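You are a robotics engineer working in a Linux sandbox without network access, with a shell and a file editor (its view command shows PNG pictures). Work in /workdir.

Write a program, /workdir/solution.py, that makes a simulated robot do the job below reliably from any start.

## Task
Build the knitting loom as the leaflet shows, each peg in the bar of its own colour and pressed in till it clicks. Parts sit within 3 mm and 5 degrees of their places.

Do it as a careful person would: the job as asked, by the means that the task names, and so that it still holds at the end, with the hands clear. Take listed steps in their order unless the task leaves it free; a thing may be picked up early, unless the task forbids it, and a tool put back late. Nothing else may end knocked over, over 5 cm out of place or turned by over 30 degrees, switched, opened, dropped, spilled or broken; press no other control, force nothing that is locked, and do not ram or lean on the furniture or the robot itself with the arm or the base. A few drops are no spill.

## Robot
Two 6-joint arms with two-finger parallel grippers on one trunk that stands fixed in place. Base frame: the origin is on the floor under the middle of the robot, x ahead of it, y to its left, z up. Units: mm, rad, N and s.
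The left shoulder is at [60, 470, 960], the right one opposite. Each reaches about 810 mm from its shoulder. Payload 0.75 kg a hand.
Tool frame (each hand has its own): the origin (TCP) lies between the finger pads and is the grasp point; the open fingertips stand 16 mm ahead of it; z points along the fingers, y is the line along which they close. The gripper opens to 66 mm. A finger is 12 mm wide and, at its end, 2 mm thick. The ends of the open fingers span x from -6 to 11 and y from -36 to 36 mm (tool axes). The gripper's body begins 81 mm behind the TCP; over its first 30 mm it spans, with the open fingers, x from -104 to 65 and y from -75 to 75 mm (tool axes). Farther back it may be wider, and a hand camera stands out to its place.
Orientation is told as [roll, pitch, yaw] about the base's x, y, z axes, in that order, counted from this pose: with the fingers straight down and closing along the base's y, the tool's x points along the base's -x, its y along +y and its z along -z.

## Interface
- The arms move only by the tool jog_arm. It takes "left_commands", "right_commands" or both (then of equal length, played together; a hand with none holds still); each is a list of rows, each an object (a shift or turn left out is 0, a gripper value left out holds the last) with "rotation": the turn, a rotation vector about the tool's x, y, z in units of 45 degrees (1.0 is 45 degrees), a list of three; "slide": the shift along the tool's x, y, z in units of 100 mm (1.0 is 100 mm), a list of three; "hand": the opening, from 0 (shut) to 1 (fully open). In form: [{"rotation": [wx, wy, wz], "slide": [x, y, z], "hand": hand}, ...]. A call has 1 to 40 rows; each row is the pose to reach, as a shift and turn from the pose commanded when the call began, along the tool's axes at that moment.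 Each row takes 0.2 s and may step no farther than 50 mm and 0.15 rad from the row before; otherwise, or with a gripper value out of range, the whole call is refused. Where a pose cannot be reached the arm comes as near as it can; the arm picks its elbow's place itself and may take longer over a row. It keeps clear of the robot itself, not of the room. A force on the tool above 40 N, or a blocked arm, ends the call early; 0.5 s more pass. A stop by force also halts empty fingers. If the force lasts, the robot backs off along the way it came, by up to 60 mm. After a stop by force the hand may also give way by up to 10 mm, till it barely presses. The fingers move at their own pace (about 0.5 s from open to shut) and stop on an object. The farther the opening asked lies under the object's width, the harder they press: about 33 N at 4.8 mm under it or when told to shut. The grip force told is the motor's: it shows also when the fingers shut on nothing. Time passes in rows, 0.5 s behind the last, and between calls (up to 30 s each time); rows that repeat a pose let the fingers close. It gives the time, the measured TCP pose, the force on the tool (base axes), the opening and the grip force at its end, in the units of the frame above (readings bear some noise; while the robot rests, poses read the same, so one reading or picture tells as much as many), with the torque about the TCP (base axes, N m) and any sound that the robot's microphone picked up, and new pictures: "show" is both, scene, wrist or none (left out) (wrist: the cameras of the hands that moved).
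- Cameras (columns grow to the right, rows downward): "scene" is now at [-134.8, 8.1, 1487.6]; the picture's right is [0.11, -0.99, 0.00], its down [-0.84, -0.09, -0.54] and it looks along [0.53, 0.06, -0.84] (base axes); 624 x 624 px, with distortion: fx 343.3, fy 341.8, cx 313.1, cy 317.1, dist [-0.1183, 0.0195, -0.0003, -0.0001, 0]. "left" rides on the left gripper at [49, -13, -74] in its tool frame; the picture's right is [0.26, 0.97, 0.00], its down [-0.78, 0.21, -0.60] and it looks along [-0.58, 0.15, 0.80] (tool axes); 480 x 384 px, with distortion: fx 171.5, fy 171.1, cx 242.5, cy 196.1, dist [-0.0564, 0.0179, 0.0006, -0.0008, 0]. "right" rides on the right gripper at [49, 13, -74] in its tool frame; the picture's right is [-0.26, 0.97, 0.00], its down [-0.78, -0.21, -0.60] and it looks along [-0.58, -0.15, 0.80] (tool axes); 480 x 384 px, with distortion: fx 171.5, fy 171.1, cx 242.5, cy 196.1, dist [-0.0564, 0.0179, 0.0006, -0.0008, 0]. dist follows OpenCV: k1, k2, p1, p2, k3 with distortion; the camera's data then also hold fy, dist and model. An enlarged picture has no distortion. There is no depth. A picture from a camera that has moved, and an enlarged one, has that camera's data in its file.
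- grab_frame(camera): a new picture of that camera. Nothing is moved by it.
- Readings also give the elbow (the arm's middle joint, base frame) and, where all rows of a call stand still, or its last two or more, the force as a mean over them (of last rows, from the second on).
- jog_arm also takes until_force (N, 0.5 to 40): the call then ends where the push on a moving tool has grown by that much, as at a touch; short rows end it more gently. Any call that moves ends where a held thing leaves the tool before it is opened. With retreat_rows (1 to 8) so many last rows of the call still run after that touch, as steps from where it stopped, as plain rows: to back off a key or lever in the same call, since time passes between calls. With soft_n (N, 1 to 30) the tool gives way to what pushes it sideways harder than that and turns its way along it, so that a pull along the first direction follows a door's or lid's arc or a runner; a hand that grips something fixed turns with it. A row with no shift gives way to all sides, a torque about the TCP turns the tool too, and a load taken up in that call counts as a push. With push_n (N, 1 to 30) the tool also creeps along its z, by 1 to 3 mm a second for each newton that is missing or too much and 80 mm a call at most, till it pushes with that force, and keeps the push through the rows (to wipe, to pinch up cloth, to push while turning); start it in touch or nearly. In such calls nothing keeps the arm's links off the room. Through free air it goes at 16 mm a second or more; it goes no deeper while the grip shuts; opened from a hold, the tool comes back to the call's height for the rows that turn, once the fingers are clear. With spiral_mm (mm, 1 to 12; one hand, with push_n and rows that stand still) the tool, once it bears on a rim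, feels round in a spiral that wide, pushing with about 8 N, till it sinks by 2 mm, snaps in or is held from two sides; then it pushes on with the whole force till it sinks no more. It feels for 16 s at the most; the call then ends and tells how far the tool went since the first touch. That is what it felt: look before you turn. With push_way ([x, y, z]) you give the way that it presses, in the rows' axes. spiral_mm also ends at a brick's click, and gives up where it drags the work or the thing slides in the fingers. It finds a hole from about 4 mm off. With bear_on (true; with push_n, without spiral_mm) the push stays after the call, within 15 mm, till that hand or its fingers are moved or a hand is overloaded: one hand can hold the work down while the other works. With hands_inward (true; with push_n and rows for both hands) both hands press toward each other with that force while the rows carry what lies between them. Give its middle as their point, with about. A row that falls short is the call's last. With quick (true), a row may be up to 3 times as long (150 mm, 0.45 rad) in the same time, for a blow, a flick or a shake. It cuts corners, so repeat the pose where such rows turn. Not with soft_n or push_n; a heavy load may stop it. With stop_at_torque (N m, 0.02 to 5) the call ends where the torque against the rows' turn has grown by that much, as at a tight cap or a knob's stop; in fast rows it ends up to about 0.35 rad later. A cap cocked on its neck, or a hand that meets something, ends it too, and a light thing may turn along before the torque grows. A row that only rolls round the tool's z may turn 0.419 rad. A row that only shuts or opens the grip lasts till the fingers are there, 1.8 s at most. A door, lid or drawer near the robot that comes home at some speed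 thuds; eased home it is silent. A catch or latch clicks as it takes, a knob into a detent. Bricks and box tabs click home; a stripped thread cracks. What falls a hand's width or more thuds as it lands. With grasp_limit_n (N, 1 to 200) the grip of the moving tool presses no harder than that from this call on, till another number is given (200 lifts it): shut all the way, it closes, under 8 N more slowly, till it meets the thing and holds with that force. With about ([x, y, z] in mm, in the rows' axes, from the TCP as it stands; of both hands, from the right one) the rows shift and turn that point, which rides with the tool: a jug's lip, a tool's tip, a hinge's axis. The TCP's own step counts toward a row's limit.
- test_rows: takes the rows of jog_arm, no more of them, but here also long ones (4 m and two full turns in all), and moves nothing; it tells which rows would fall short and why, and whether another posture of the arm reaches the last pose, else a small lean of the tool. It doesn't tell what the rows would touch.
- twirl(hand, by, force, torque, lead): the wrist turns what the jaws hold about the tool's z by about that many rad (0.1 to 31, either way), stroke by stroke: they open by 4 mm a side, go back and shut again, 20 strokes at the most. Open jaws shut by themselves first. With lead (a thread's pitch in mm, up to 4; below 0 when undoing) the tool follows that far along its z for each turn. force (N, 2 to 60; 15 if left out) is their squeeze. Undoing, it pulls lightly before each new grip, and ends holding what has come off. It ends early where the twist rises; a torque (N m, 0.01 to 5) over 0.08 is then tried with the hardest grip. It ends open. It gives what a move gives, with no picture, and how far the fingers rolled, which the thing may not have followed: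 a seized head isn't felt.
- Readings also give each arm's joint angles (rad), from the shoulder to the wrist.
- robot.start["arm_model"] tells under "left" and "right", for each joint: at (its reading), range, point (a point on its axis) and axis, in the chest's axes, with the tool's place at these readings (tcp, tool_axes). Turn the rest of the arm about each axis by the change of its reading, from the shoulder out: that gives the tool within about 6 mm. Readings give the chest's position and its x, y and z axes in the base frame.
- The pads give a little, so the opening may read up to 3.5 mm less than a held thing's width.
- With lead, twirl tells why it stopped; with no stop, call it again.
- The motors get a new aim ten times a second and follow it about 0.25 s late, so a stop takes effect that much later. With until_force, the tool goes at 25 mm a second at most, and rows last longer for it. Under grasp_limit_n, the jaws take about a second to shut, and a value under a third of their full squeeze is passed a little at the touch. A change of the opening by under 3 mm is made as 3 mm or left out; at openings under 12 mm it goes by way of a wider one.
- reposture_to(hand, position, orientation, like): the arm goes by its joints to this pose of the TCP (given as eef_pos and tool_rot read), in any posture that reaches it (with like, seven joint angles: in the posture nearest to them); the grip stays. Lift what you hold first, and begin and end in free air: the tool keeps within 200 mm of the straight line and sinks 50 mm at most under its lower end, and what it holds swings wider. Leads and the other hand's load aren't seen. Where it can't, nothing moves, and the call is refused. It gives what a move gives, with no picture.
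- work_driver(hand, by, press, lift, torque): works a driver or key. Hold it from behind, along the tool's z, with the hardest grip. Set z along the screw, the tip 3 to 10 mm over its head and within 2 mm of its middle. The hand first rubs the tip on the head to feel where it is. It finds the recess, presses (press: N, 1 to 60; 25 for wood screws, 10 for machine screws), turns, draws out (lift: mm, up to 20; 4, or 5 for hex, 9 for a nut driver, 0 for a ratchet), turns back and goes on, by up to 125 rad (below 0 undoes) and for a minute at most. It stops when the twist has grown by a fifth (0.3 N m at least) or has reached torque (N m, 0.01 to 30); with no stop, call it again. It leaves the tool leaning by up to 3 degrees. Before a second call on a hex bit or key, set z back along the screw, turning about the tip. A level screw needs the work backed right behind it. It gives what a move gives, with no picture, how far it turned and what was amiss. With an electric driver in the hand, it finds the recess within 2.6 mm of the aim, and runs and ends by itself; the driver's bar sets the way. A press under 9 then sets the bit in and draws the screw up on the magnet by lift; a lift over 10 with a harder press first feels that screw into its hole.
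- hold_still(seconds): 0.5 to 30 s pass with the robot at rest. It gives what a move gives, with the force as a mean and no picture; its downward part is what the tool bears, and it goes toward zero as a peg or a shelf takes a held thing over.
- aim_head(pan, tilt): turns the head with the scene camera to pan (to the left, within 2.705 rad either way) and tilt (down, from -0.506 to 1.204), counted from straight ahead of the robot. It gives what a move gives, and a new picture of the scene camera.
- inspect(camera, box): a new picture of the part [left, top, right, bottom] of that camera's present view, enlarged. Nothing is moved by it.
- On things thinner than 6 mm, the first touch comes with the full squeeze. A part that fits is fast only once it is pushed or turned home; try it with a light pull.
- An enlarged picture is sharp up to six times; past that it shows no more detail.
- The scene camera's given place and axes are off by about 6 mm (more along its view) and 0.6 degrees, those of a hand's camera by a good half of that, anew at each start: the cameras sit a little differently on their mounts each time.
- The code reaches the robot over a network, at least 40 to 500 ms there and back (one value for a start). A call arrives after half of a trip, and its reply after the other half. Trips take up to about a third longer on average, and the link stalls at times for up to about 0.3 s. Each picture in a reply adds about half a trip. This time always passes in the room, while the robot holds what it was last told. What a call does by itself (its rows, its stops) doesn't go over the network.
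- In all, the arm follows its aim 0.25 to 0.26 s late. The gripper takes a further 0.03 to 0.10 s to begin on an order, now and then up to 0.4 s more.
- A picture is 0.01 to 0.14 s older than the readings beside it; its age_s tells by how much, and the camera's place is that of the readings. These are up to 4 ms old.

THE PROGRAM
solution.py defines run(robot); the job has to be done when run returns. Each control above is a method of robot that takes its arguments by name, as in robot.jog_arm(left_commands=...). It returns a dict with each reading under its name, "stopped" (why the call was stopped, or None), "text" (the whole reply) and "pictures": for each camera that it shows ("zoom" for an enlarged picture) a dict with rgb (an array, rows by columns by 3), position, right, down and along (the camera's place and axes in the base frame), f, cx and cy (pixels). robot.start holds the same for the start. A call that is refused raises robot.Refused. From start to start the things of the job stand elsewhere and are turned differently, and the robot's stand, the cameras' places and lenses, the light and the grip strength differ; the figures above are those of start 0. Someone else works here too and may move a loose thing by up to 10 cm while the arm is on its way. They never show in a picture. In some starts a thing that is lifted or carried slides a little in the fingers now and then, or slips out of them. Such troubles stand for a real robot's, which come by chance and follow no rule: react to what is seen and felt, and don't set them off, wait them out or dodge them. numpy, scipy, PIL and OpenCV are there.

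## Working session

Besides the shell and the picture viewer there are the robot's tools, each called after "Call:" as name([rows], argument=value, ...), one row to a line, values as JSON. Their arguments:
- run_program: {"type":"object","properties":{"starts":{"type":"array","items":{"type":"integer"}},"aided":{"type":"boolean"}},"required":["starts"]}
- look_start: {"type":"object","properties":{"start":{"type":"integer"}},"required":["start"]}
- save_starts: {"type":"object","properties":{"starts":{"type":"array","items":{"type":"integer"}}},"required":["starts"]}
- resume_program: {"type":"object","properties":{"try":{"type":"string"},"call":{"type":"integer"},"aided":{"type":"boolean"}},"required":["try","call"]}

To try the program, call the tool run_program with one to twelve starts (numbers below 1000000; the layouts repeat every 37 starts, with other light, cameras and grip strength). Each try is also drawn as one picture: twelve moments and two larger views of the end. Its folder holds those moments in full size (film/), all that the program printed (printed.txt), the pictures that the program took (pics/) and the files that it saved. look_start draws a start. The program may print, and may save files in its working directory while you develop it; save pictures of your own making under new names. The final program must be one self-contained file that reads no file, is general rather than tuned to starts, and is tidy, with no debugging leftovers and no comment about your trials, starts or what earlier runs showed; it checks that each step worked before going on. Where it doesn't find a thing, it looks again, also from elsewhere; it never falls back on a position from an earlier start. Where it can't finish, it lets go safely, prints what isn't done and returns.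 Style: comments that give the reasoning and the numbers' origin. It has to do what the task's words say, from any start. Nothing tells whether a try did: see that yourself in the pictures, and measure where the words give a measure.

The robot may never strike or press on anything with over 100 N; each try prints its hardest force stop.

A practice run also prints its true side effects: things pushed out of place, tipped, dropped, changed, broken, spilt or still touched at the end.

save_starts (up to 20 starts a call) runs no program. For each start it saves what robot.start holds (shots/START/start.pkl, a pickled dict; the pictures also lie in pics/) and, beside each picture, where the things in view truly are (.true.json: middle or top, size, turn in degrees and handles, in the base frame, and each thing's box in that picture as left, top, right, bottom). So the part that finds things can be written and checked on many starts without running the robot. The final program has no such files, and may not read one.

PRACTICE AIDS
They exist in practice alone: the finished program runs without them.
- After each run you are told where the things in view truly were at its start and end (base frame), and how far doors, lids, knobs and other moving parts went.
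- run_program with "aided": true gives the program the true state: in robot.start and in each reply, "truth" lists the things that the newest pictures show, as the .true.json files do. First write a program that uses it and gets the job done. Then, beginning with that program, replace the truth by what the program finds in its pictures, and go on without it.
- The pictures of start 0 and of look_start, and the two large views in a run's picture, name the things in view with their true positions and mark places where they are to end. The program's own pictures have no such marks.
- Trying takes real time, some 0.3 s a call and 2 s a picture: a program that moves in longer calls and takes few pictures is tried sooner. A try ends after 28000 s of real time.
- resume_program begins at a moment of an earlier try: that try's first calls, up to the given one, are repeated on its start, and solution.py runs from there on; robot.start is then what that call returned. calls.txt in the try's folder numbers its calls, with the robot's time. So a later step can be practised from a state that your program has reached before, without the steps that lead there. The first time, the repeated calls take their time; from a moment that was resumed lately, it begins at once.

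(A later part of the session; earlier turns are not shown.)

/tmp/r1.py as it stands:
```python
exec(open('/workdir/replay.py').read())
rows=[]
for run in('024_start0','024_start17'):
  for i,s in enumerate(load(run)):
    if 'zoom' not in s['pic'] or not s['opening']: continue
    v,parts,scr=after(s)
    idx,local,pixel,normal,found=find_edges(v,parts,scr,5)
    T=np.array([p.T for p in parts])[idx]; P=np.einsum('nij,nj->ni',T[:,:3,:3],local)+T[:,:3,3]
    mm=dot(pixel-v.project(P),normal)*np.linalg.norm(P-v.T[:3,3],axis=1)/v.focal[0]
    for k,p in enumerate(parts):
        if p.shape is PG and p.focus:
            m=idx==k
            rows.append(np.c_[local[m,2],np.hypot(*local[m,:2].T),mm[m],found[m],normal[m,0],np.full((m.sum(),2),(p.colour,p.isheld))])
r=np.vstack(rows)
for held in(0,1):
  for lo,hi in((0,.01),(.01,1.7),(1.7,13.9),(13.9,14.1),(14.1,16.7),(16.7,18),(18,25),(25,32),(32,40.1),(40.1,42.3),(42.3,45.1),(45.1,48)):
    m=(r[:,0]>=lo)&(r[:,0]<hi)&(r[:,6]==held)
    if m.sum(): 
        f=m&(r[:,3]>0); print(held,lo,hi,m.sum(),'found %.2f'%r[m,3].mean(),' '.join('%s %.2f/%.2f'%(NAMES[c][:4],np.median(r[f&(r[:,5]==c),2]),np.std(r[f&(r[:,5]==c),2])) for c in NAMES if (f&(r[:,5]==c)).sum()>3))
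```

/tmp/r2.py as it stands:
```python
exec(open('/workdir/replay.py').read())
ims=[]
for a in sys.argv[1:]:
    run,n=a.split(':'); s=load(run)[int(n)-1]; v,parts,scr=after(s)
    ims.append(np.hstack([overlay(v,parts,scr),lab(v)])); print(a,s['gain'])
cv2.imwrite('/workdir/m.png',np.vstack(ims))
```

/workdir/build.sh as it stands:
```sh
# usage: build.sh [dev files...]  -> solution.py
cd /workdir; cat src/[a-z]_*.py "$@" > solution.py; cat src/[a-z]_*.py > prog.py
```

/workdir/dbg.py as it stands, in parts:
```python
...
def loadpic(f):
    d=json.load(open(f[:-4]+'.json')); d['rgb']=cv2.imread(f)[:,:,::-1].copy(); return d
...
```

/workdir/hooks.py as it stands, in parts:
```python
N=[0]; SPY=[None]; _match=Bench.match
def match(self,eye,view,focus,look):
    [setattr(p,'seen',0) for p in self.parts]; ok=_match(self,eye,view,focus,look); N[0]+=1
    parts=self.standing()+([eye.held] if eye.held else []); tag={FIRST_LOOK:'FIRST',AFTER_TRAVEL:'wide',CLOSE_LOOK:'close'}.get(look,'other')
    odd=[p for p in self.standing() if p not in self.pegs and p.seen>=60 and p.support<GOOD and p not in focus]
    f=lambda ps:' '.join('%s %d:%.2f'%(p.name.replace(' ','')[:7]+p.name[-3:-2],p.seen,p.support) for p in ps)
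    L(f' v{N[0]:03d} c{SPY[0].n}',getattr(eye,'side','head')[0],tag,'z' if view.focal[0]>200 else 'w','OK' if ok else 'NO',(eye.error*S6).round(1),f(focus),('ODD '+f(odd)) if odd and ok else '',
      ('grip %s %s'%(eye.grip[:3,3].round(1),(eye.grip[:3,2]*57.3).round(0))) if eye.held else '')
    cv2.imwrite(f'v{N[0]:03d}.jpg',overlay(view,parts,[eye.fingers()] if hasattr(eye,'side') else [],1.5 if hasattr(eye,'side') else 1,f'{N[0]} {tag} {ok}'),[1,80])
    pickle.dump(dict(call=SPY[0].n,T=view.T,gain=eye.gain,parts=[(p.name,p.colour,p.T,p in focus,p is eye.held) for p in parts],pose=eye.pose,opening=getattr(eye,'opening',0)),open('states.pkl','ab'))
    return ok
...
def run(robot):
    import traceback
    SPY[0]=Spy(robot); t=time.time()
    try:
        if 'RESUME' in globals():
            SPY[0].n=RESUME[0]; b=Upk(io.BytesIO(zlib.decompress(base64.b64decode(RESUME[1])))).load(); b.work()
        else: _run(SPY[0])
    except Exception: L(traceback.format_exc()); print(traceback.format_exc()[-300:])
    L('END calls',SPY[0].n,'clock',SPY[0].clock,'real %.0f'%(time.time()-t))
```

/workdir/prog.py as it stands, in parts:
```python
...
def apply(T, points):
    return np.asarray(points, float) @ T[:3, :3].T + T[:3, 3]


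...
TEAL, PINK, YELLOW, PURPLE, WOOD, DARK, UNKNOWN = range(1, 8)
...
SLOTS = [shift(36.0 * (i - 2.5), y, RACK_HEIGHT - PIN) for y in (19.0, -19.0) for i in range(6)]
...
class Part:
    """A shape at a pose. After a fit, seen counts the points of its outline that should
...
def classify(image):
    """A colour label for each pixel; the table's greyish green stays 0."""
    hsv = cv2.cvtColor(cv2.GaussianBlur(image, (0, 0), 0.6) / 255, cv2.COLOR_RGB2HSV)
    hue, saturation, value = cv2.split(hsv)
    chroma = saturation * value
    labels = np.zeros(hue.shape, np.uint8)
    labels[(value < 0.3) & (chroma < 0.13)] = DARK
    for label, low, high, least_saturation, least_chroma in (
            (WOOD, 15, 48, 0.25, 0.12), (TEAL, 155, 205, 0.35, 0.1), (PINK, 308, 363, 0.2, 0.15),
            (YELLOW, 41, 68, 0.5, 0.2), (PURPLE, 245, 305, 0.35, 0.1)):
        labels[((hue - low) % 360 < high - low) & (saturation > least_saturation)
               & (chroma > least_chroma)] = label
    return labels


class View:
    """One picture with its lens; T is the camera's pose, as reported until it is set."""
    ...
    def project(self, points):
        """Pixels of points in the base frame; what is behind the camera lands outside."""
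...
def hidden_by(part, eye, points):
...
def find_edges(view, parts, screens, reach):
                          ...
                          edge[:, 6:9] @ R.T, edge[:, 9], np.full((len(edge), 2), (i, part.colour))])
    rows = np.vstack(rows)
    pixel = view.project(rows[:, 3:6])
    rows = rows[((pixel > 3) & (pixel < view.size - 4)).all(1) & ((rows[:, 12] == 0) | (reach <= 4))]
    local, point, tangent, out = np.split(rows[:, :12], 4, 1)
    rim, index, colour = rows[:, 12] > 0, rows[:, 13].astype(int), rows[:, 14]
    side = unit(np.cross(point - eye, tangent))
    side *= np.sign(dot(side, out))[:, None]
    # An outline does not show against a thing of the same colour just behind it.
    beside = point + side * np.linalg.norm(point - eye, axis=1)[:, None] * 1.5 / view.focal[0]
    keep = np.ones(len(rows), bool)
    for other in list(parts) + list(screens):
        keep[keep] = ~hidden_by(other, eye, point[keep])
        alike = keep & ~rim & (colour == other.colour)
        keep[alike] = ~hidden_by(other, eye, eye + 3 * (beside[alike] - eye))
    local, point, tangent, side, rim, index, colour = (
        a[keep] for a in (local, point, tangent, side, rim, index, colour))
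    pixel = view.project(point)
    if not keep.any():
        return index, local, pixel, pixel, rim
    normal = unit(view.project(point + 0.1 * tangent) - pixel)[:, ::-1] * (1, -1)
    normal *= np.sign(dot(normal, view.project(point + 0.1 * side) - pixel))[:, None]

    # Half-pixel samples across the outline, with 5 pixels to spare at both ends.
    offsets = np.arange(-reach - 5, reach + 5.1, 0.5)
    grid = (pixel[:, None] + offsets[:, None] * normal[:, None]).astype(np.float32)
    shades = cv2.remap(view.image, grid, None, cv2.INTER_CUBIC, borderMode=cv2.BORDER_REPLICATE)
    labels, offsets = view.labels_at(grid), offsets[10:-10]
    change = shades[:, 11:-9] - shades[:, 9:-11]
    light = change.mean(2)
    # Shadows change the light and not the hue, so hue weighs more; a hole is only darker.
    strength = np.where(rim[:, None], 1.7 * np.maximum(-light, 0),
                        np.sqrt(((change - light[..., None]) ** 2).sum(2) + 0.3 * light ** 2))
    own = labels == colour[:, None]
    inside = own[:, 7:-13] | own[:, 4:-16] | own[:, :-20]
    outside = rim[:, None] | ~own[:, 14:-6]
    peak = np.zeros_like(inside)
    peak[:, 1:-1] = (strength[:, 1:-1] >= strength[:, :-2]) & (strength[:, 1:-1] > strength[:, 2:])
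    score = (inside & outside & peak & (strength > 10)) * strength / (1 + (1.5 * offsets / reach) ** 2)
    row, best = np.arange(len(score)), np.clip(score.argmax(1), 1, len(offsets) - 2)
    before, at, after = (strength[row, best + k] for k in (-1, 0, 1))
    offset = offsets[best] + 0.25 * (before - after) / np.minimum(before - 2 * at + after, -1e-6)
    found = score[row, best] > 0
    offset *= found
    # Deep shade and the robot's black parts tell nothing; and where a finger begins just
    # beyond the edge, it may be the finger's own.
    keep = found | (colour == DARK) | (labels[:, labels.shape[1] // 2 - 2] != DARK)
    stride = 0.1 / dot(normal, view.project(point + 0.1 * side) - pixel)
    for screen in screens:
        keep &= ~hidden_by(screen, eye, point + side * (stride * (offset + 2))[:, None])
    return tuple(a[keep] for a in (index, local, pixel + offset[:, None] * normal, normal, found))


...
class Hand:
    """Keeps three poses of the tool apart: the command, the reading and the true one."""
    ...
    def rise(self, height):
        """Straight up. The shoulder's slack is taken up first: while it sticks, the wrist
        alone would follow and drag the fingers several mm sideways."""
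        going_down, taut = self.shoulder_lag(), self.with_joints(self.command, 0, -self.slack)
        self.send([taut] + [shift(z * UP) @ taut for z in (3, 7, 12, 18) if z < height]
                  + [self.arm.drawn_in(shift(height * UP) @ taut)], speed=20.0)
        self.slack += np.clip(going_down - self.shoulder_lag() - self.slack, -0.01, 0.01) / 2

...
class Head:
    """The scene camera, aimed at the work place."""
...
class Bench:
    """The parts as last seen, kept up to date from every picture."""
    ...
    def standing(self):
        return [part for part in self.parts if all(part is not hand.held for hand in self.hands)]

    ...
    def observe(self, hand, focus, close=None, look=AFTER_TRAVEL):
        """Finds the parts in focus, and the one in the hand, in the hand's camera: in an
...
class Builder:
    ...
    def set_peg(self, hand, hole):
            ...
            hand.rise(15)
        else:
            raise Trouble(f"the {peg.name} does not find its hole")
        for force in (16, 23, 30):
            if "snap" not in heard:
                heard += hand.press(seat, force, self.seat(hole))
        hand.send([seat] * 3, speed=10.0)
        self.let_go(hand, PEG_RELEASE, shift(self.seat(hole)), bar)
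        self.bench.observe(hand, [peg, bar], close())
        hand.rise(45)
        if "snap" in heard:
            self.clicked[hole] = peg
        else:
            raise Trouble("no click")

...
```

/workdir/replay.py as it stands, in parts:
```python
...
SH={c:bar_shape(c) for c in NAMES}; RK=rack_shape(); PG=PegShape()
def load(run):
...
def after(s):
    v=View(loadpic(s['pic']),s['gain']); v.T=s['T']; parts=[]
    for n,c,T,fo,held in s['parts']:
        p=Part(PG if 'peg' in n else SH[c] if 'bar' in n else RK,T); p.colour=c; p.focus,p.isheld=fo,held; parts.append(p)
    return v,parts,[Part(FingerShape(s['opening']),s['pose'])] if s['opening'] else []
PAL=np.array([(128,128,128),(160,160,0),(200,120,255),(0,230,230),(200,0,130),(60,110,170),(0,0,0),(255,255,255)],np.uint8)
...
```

View /workdir/m.png

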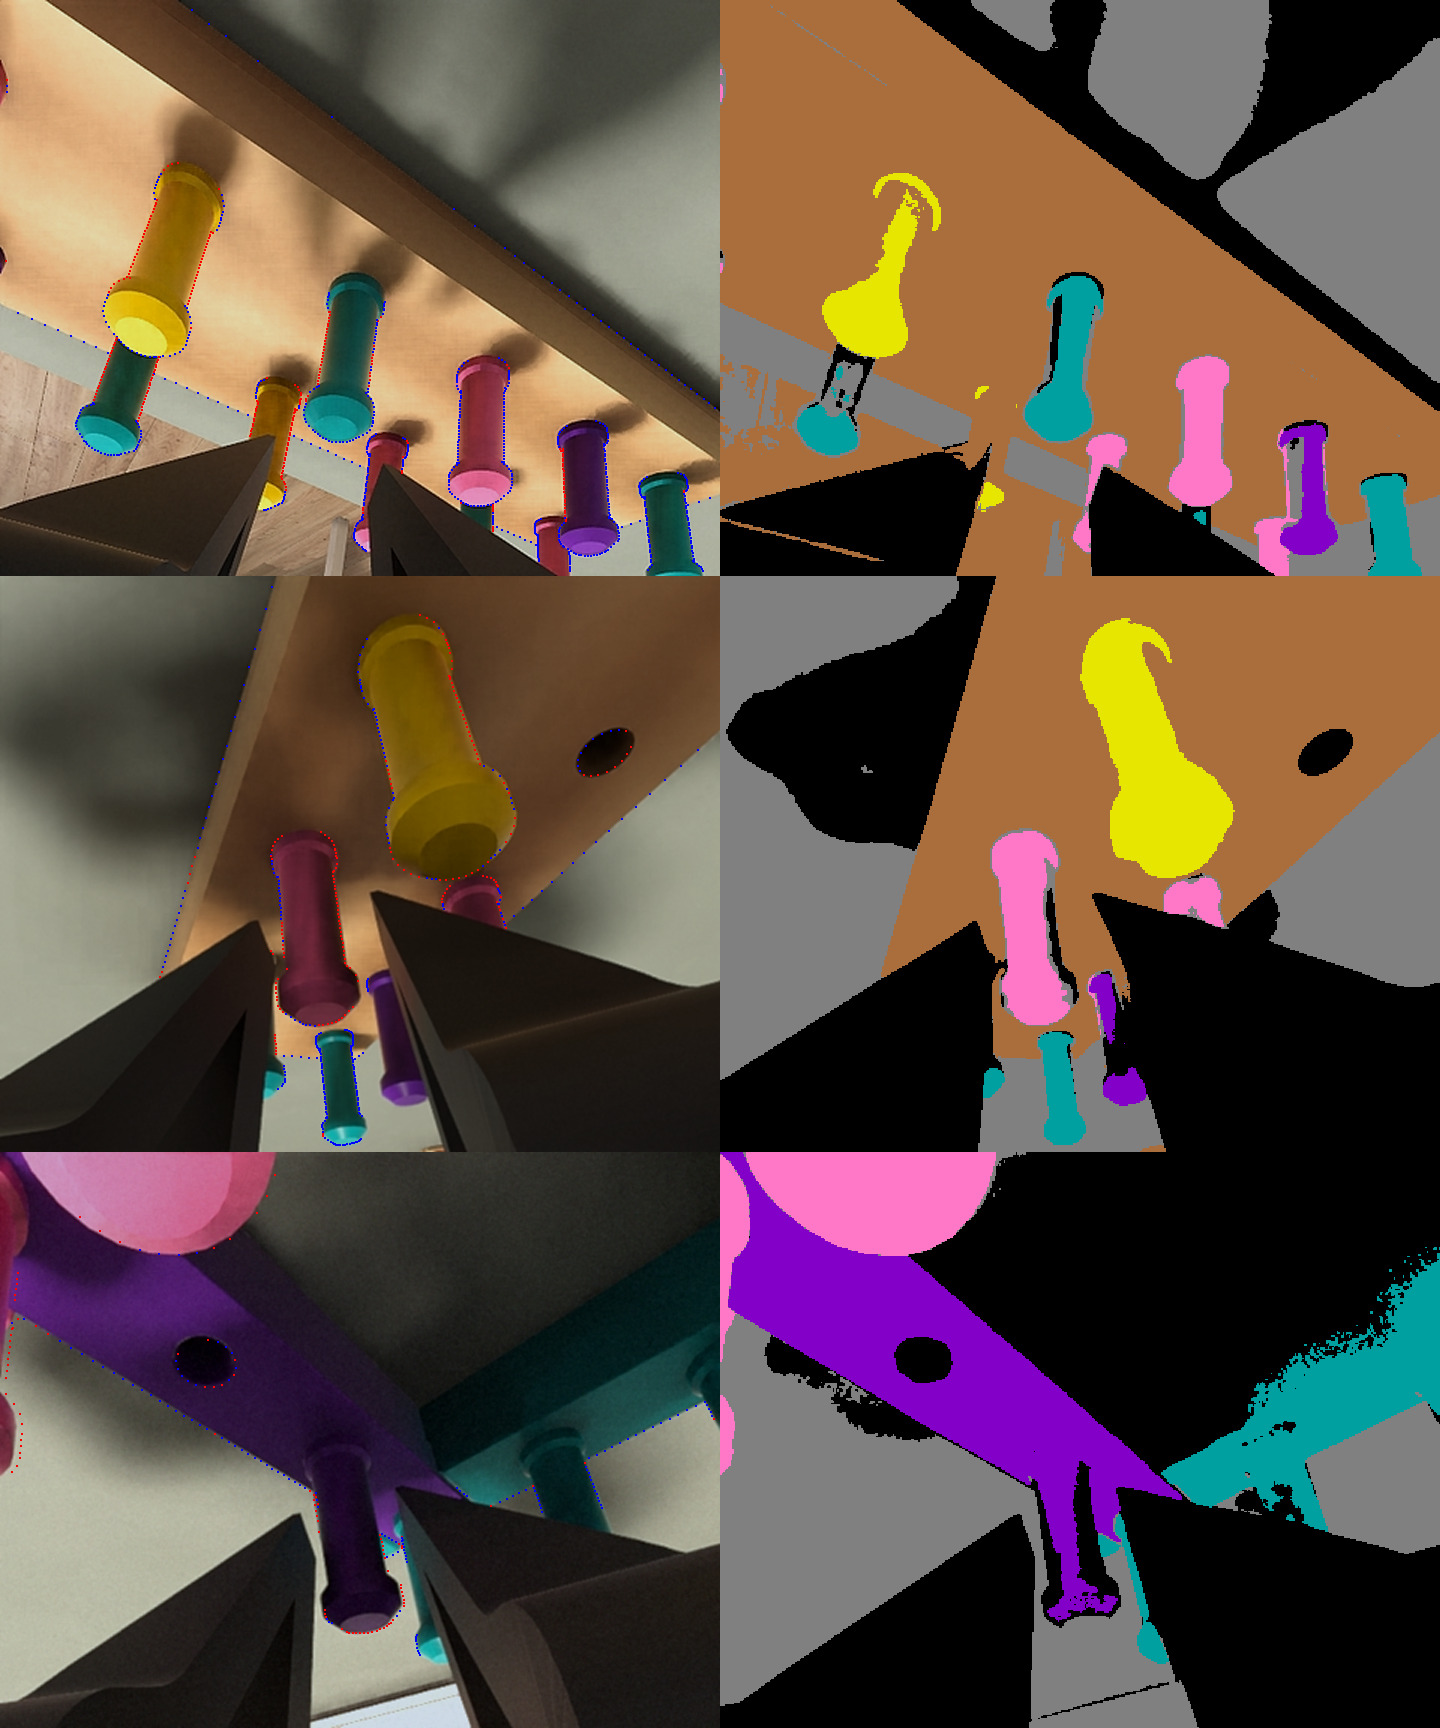

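```bash
cd /workdir && cat > /tmp/r3.py <<'E'
exec(open('/workdir/replay.py').read())
from collections import defaultdict
D=defaultdict(list); rng=np.random.default_rng(0)
for run in('024_start0','024_start17','024_start4'):
  for i,s in enumerate(load(run)):
    if not s['opening'] or (i%2 and 'zoom' not in s['pic']): continue
    v,parts,scr=after(s); hsv=cv2.cvtColor(cv2.GaussianBlur(v.image,(0,0),.6)/255,cv2.COLOR_RGB2HSV)
    eye=v.T[:3,3]
    def sample(P,key,own):
        keep=np.ones(len(P),bool)
        for o in parts+scr:
            if o is not own:
                for d in ((0,0,0),(1.5,0,0),(-1.5,0,0),(0,1.5,0),(0,-1.5,0)): keep&=~hidden_by(o,eye,P+d)
        uv=v.project(P[keep]).round().astype(int); uv=uv[((uv>2)&(uv<v.size-3)).all(1)]
        D[key].append(hsv[uv[:,1],uv[:,0]])
    for p in parts:
        if np.linalg.norm(p.middle-s['pose'][:3,3])>90 or ('zoom' not in s['pic'] and p.shape is PG): continue
        if p.shape is PG:
            z=rng.uniform(19,44,80); a=rng.uniform(0,7,80); sample(apply(p.T,np.c_[4*np.cos(a),4*np.sin(a),z]),(p.colour,'peg'),p)
        elif p.shape is RK:
            P=rng.uniform((-100,-30,19),(100,30,20),(150,3)); P=P[np.min([np.hypot(*(P[:,:2]-t[:2,3]).T) for t in SLOTS],0)>8]; sample(apply(p.T,P),(WOOD,'rack'),p)
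        elif p.focus: sample(apply(p.T,rng.uniform((-32,5,3),(32,8,15),(60,3))*np.c_[np.ones(60),rng.choice([-1,1],60),np.ones(60)]),(p.colour,'bar'),p)
    if 'zoom' not in s['pic']:
        D[(DARK,'x')].append(hsv[330:380:4,20:120:4].reshape(-1,3))
        P=np.c_[rng.uniform(-50,50,(60,2))+eye[:2],np.full(60,740)]; P=P[(P[:,0]>270)&(P[:,1]>-100)&(P[:,1]<230)]
        if len(P): sample(P,(0,'table'),None)
im=np.full((720,2*730,3),255,np.uint8)
for k,L_ in D.items():
    a=np.vstack(L_); print(k,len(a),'hue',np.percentile((a[:,0]-10)%360+10,[1,5,50,95,99]).round(),'sat',np.percentile(a[:,1],[1,5,50,95,99]),'chroma',np.percentile(a[:,1]*a[:,2],[1,5,50,95,99]))
    a=a[rng.permutation(len(a))[:5000]]
    x=(a[:,0]*2).astype(int)
    for dx in(0,1):
        im[(719-a[:,1]*700).astype(int),x+dx]=PAL[k[0]]; im[(719-np.sqrt(np.clip(a[:,1]*a[:,2],0,1))*700).astype(int),730+x+dx]=PAL[k[0]]
for h in range(0,361,30):
    for o in(0,730): cv2.putText(im,str(h),(o+2*h,12),0,.4,(0,0,0)); im[:,o+2*h]=im[:,o+2*h]*.85
for t in np.arange(.1,1,.1): im[int(719-t*700),:730]=im[int(719-t*700),:730]*.85
for t in (.02,.04,.06,.1,.2): im[int(719-t**.5*700),730:]=im[int(719-t**.5*700),730:]*.85; cv2.putText(im,str(t),(1000,int(719-t**.5*700)),0,.4,(0,0,0))
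cv2.imwrite('/workdir/m.png',im)
E
python3 /tmp/r3.py
```

```text
(3, 'bar') 2061 hue [37. 42. 45. 62. 68.] sat [0.45 0.6  0.97 1.   1.  ] chroma [0.14 0.24 0.46 0.73 0.8 ]
(6, 'x') 30875 hue [ 12.  16.  32. 226. 367.] sat [0.03 0.07 0.18 0.32 0.44] chroma [0.   0.01 0.02 0.05 0.07]
(0, 'table') 1423 hue [ 34.  48.  66.  94. 130.] sat [0.08 0.09 0.13 0.21 0.25] chroma [0.01 0.02 0.05 0.08 0.08]
(1, 'bar') 2820 hue [170. 174. 178. 182. 184.] sat [0.62 0.73 0.86 0.94 0.99] chroma [0.06 0.11 0.24 0.53 0.6 ]
(2, 'bar') 1313 hue [ 67. 333. 342. 345. 346.] sat [0.13 0.43 0.62 0.68 0.79] chroma [0.08 0.11 0.27 0.42 0.46]
(4, 'bar') 2568 hue [264. 270. 276. 280. 288.] sat [0.31 0.44 0.69 0.82 0.96] chroma [0.03 0.06 0.22 0.48 0.51]
(5, 'rack') 1470 hue [23. 24. 30. 60. 69.] sat [0.22 0.26 0.53 0.6  0.62] chroma [0.14 0.18 0.27 0.42 0.45]
(2, 'peg') 7004 hue [328. 341. 346. 359. 364.] sat [0.41 0.55 0.63 0.69 0.73] chroma [0.11 0.15 0.27 0.38 0.44]
(3, 'peg') 3268 hue [33. 35. 39. 49. 63.] sat [0.55 0.72 0.96 1.   1.  ] chroma [0.19 0.28 0.47 0.68 0.81]
(1, 'peg') 6972 hue [ 54. 131. 175. 186. 190.] sat [0.21 0.32 0.78 0.95 0.98] chroma [0.03 0.06 0.15 0.27 0.42]
(4, 'peg') 2655 hue [267. 274. 288. 334. 352.] sat [0.25 0.39 0.65 0.79 0.83] chroma [0.06 0.08 0.13 0.23 0.41]
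```

View /workdir/m.png

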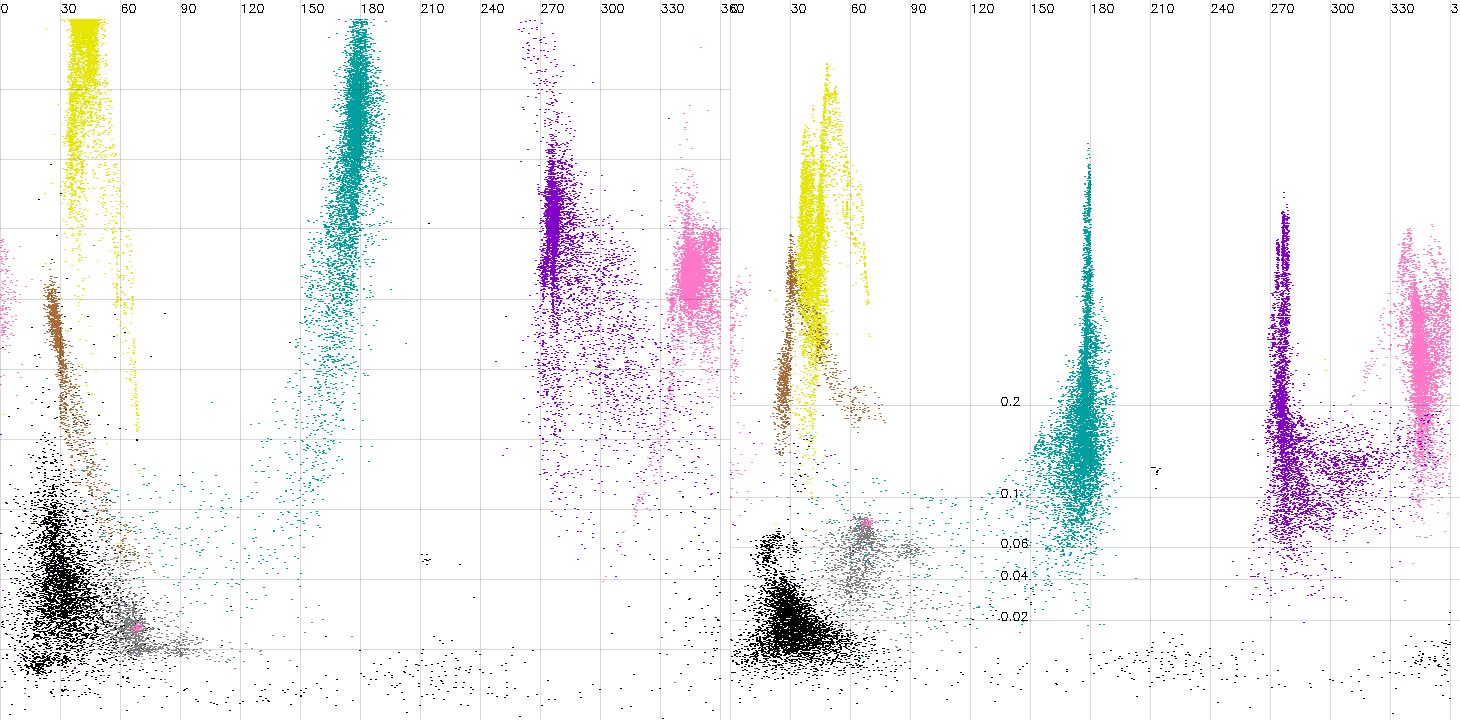

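```bash
cd /workdir && cat > ed.py <<'E'
def sub(f,a,b):
    f='/workdir/'+(f if '.' in f else __import__('glob').glob('/workdir/src/'+f+'_*.py')[0][9:])
    s=open(f).read(); assert s.count(a)==1,(f,s.count(a),a); open(f,'w').write(s.replace(a,b))
def between(f,a,z,b):
    "replace from the start of a up to (not including) z"
    f='/workdir/'+(f if '.' in f else __import__('glob').glob('/workdir/src/'+f+'_*.py')[0][9:])
    s=open(f).read(); assert s.count(a)==1,(f,s.count(a),a); i=s.index(a); j=s.index(z,i+1) if z else len(s); open(f,'w').write(s[:i]+b+s[j:])
E
python3 - <<'E'
from ed import *
between('c','    for label, low, high','        labels[((hue','''    # Later rules win. Shade, glare and the light thrown back by the rack all shift a colour.
    for label, low, high, least_saturation, least_chroma in (
            (WOOD, 15, 48, 0.25, 0.12), (WOOD, 48, 72, 0.2, 0.16), (TEAL, 135, 205, 0.3, 0.05),
            (YELLOW, 41, 70, 0.48, 0.2), (YELLOW, 33, 70, 0.68, 0.1), (PURPLE, 250, 328, 0.35, 0.045),
            (PINK, 328, 368, 0.4, 0.09), (PINK, 310, 368, 0.2, 0.22)):
''')
sub('c','''    keep = np.ones(len(rows), bool)
    for other in list(parts) + list(screens):
        keep[keep] = ~hidden_by(other, eye, point[keep])
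        alike = keep & ~rim & (colour == other.colour)
        keep[alike] = ~hidden_by(other, eye, eye + 3 * (beside[alike] - eye))
    local, point, tangent, side, rim, index, colour = (
        a[keep] for a in (local, point, tangent, side, rim, index, colour))
''','''    keep, faint = np.ones(len(rows), bool), np.zeros(len(rows), bool)
    for other in list(parts) + list(screens):
        keep[keep] = ~hidden_by(other, eye, point[keep])
        alike = keep & ~rim & (colour == other.colour)
        faint[alike] |= hidden_by(other, eye, eye + 3 * (beside[alike] - eye))
    keep &= ~faint | (reach <= 4) & np.array([isinstance(part.shape, PegShape) for part in parts])[index]
    local, point, tangent, side, rim, faint, index, colour = (
        a[keep] for a in (local, point, tangent, side, rim, faint, index, colour))
''')
sub('c','''    # An outline does not show against a thing of the same colour just behind it.
''','''    # Against a thing of the same colour just behind it, an outline shows faintly or not at all.
''')
sub('c','''    shades = cv2.remap(view.image, grid, None, cv2.INTER_CUBIC, borderMode=cv2.BORDER_REPLICATE)
''','''    along = np.float32(normal[:, None, ::-1] * (1, -1))
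    shades = np.mean([cv2.remap(view.image, grid + step * along, None, cv2.INTER_CUBIC,
                                borderMode=cv2.BORDER_REPLICATE) for step in (-1, 0, 1)], 0)
''')
sub('c','''    strength = np.where(rim[:, None], 1.7 * np.maximum(-light, 0),
                        np.sqrt(((change - light[..., None]) ** 2).sum(2) + 0.3 * light ** 2))
''','''    strength = np.sqrt(((change - light[..., None]) ** 2).sum(2) + 0.3 * light ** 2)
    strength[rim], strength[faint] = 1.7 * np.maximum(-light[rim], 0), 1.7 * abs(light[faint])
''')
sub('c','''    outside = rim[:, None] | ~own[:, 14:-6]''','''    outside = (rim | faint)[:, None] | ~own[:, 14:-6]''')
sub('c','''    keep = found | (colour == DARK) | (labels[:, labels.shape[1] // 2 - 2] != DARK)
''','''    keep = found | (colour == DARK) | ~faint & (labels[:, labels.shape[1] // 2 - 2] != DARK)
''')
E
sh build.sh dbg.py hooks.py; python3 /tmp/r1.py; python3 /tmp/r2.py 024_start0:104 024_start0:51 024_start17:163
```

```text
0 13.9 14.1 208 found 0.46 teal 0.04/0.21 pink 0.07/0.19
0 14.1 16.7 586 found 0.85 teal 0.03/0.21 pink 0.05/0.22 purp 0.08/0.31
0 18 25 764 found 0.79 teal -0.03/0.21 pink 0.00/0.21 purp 0.01/0.25
0 25 32 931 found 0.78 teal -0.00/0.14 pink 0.02/0.20 purp -0.05/0.21
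0 32 40.1 1031 found 0.83 teal 0.06/0.21 pink 0.04/0.21 purp 0.06/0.26
0 40.1 42.3 514 found 0.96 teal 0.01/0.21 pink 0.02/0.17 purp -0.18/0.28
0 42.3 45.1 782 found 0.98 teal -0.03/0.16 pink -0.05/0.13 purp 0.02/0.22
0 45.1 48 1025 found 0.89 teal 0.04/0.26 pink 0.01/0.19 purp 0.39/0.27
1 0 0.01 153 found 0.89 teal -0.01/0.04 pink 0.00/0.02 purp 0.05/0.27
1 0.01 1.7 446 found 0.91 teal -0.03/0.10 pink -0.02/0.06 purp 0.00/0.13
1 1.7 13.9 870 found 0.98 teal 0.03/0.11 pink 0.04/0.11 purp 0.06/0.26
1 13.9 14.1 504 found 0.98 teal 0.00/0.05 pink 0.00/0.11 purp -0.00/0.05
1 14.1 16.7 771 found 0.99 teal 0.01/0.08 pink 0.00/0.07 purp 0.03/0.07
1 16.7 18 5 found 1.00 
1 18 25 891 found 0.98 teal 0.02/0.09 pink -0.00/0.13 purp 0.03/0.10
1 25 32 194 found 0.89 teal 0.13/0.16 pink 0.03/0.16 purp 0.30/0.05
1 32 40.1 15 found 0.00 
1 40.1 42.3 19 found 0.00 
1 45.1 48 168 found 0.77 teal 0.01/0.18 pink -0.00/0.05
024_start0:104 [0.88 0.86 0.87]
024_start0:51 [0.89 0.9  0.92]
024_start17:163 [0.8  0.86 0.9 ]
```

View /workdir/m.png

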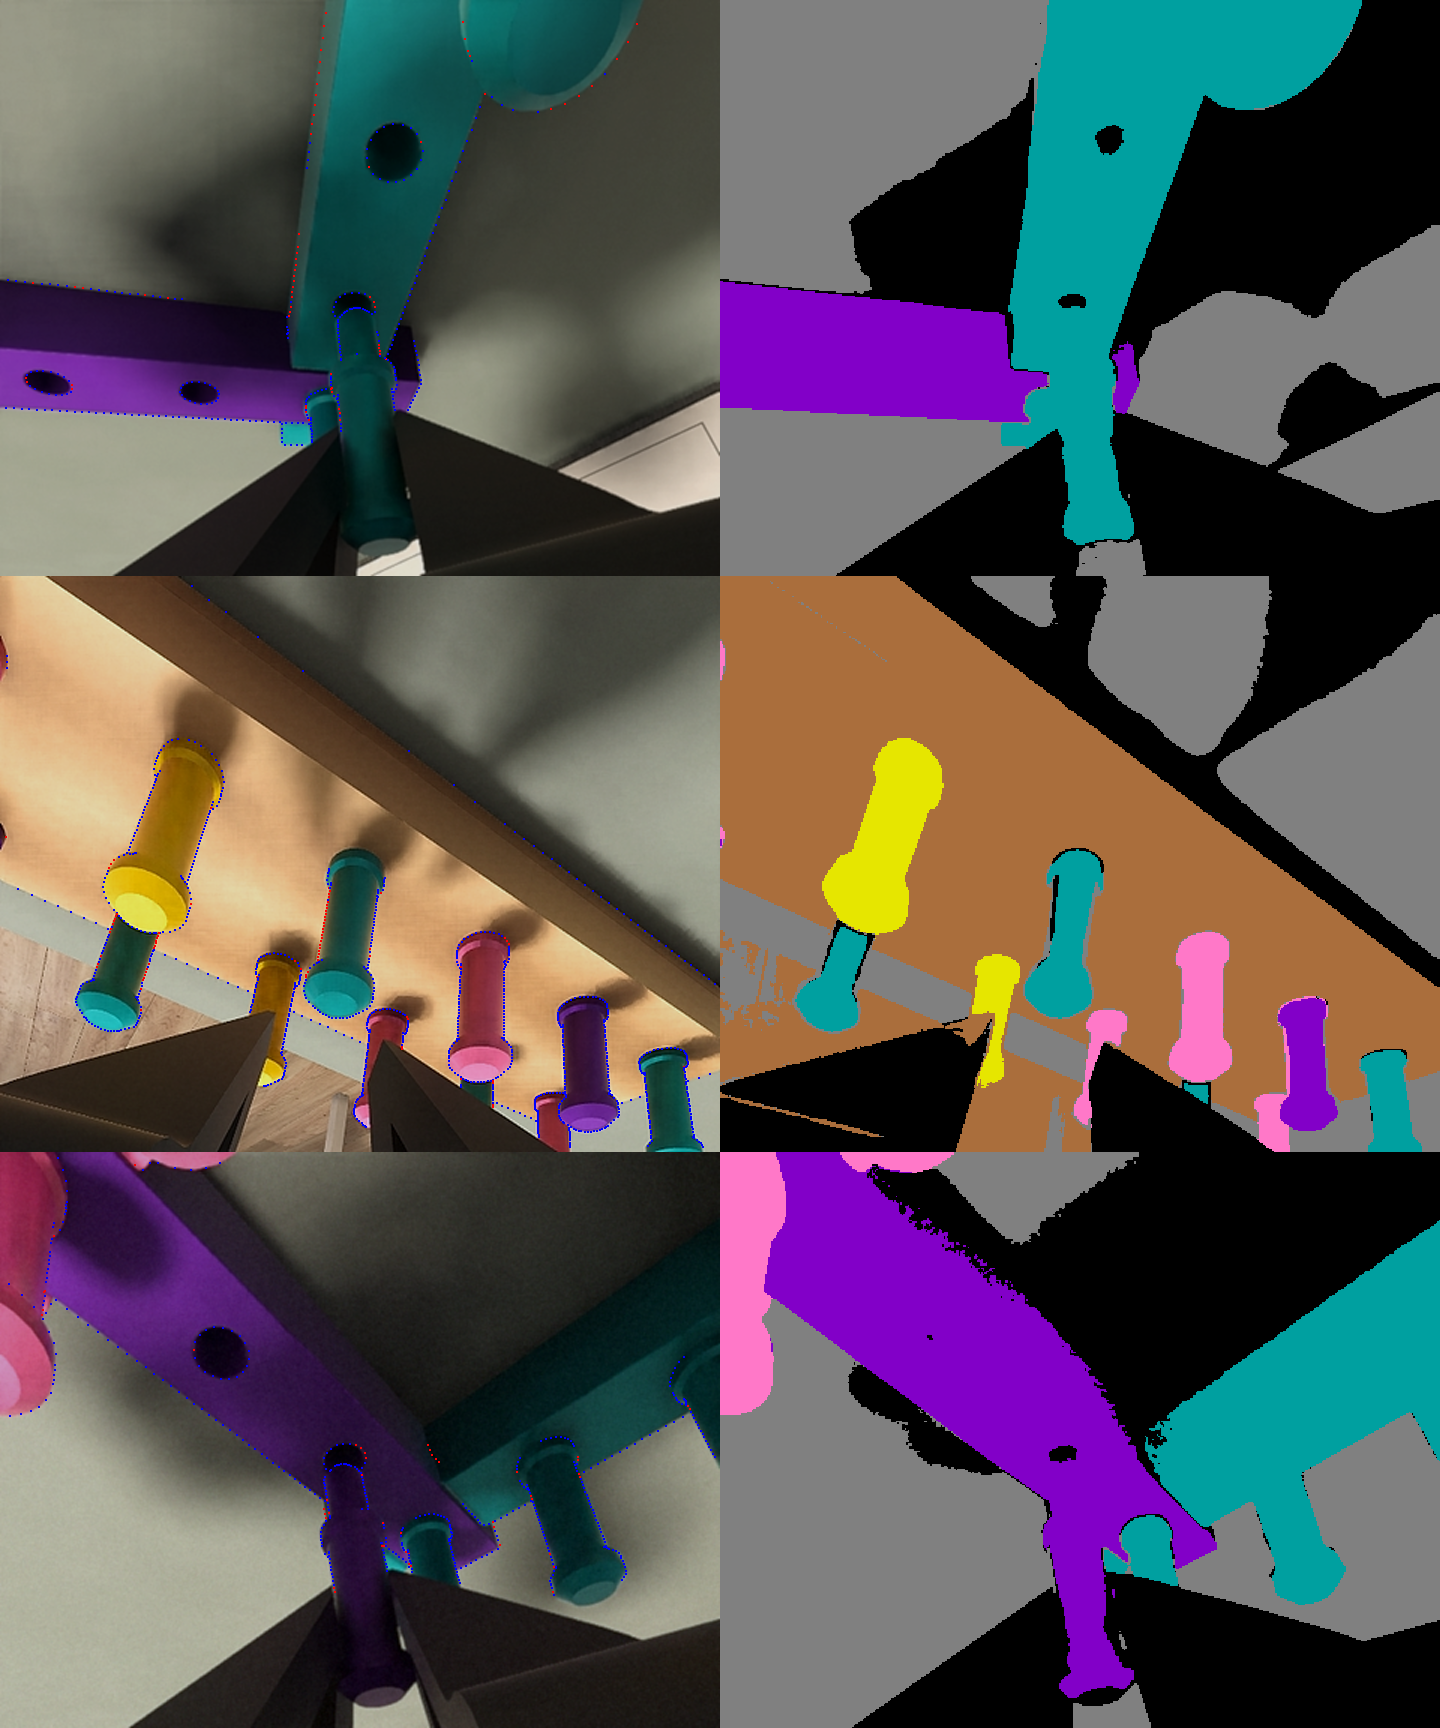

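```bash
cd /workdir && python3 - <<'E'
from ed import *
sub('c','''    outside = (rim | faint)[:, None] | ~own[:, 14:-6]''','''    vivid = 1 - shades.min(2) / np.maximum(shades.max(2), 1)    # a part's glow on the table is paler
    outside = (rim | faint)[:, None] | ~own[:, 14:-6] | (vivid[:, 14:-6] < 0.75 * vivid[:, 6:-14])''')
sub('c','''~faint & (labels[:, labels.shape[1] // 2 - 2] != DARK)''','''~faint & (shades[:, shades.shape[1] // 2 - 2].max(1) > 70)''')
sub('g','''        self.bench.observe(hand, [peg, bar], close())
        hand.rise(45)''','''        hand.rise(45)''')
between('hooks.py','def match(self,eye','    parts=self.standing()','''def match(self,eye,view,focus,look):
    P=self.parts; pre=dict(parts=[(p.name,p.colour,p.T,P.index(p.host) if p.host else -1) for p in P],focus=[P.index(p) for p in focus],look=look,held=[P.index(h.held) if h.held else -1 for h in self.hands],T=view.T,side=getattr(eye,'side',None),
        eye={k:copy.copy(getattr(eye,k)) for k in('reading','error','camera','opening','grip') if hasattr(eye,k)})
    [setattr(p,'seen',0) for p in self.parts]; ok=_match(self,eye,view,focus,look); N[0]+=1
''')
sub('hooks.py','dict(call=SPY[0].n,','dict(pre=pre,ok=ok,call=SPY[0].n,')
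sub('hooks.py',"print(traceback.format_exc()[-300:])","print(traceback.format_exc().strip().split('\\n')[-1][-120:])")
E
cat >> replay.py <<'E'
def before(s):
    q=s['pre']; b=Bench(); P=[]
    for n,c,T,h in q['parts']:
        p=Part(PG if 'peg' in n else SH[c] if 'bar' in n else RK,T); p.colour=c; P.append(p)
        if 'peg' in n: b.pegs.append(p)
        elif 'bar' in n: b.bars[c]=p
        else: b.rack=p
    for p,(n,c,T,h) in zip(P,q['parts']): p.host=P[h] if h>=0 else None
    for side,h in zip(('left','right'),q['held']):
        hand=Hand.__new__(Hand); hand.side=side; hand.held=P[h] if h>=0 else None; b.hands.append(hand)
    eye=b.hands[q['side']=='right'] if q['side'] else Head(None)
    eye.__dict__.update({k:(x.copy() if hasattr(x,'copy') else x) for k,x in q['eye'].items()})
    v=View(loadpic(s['pic']),s['gain']); v.T=q['T']
    return b,eye,v,[P[i] for i in q['focus']],q['look']
E
sh build.sh dbg.py hooks.py; python3 /tmp/r1.py | head -8
```

```text
0 13.9 14.1 178 found 0.54 teal 0.04/0.21 pink 0.07/0.19
0 14.1 16.7 586 found 0.85 teal 0.03/0.21 pink 0.05/0.22 purp 0.08/0.31
0 18 25 749 found 0.81 teal -0.03/0.21 pink 0.00/0.21 purp 0.01/0.25
0 25 32 916 found 0.80 teal -0.00/0.14 pink 0.02/0.19 purp -0.05/0.21
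0 32 40.1 983 found 0.87 teal 0.06/0.21 pink 0.04/0.21 purp 0.06/0.26
0 40.1 42.3 506 found 0.97 teal 0.01/0.21 pink 0.02/0.17 purp -0.18/0.28
0 42.3 45.1 776 found 0.99 teal -0.03/0.16 pink -0.05/0.13 purp 0.02/0.22
0 45.1 48 1026 found 0.89 teal 0.04/0.26 pink 0.01/0.19 purp 0.39/0.27
```

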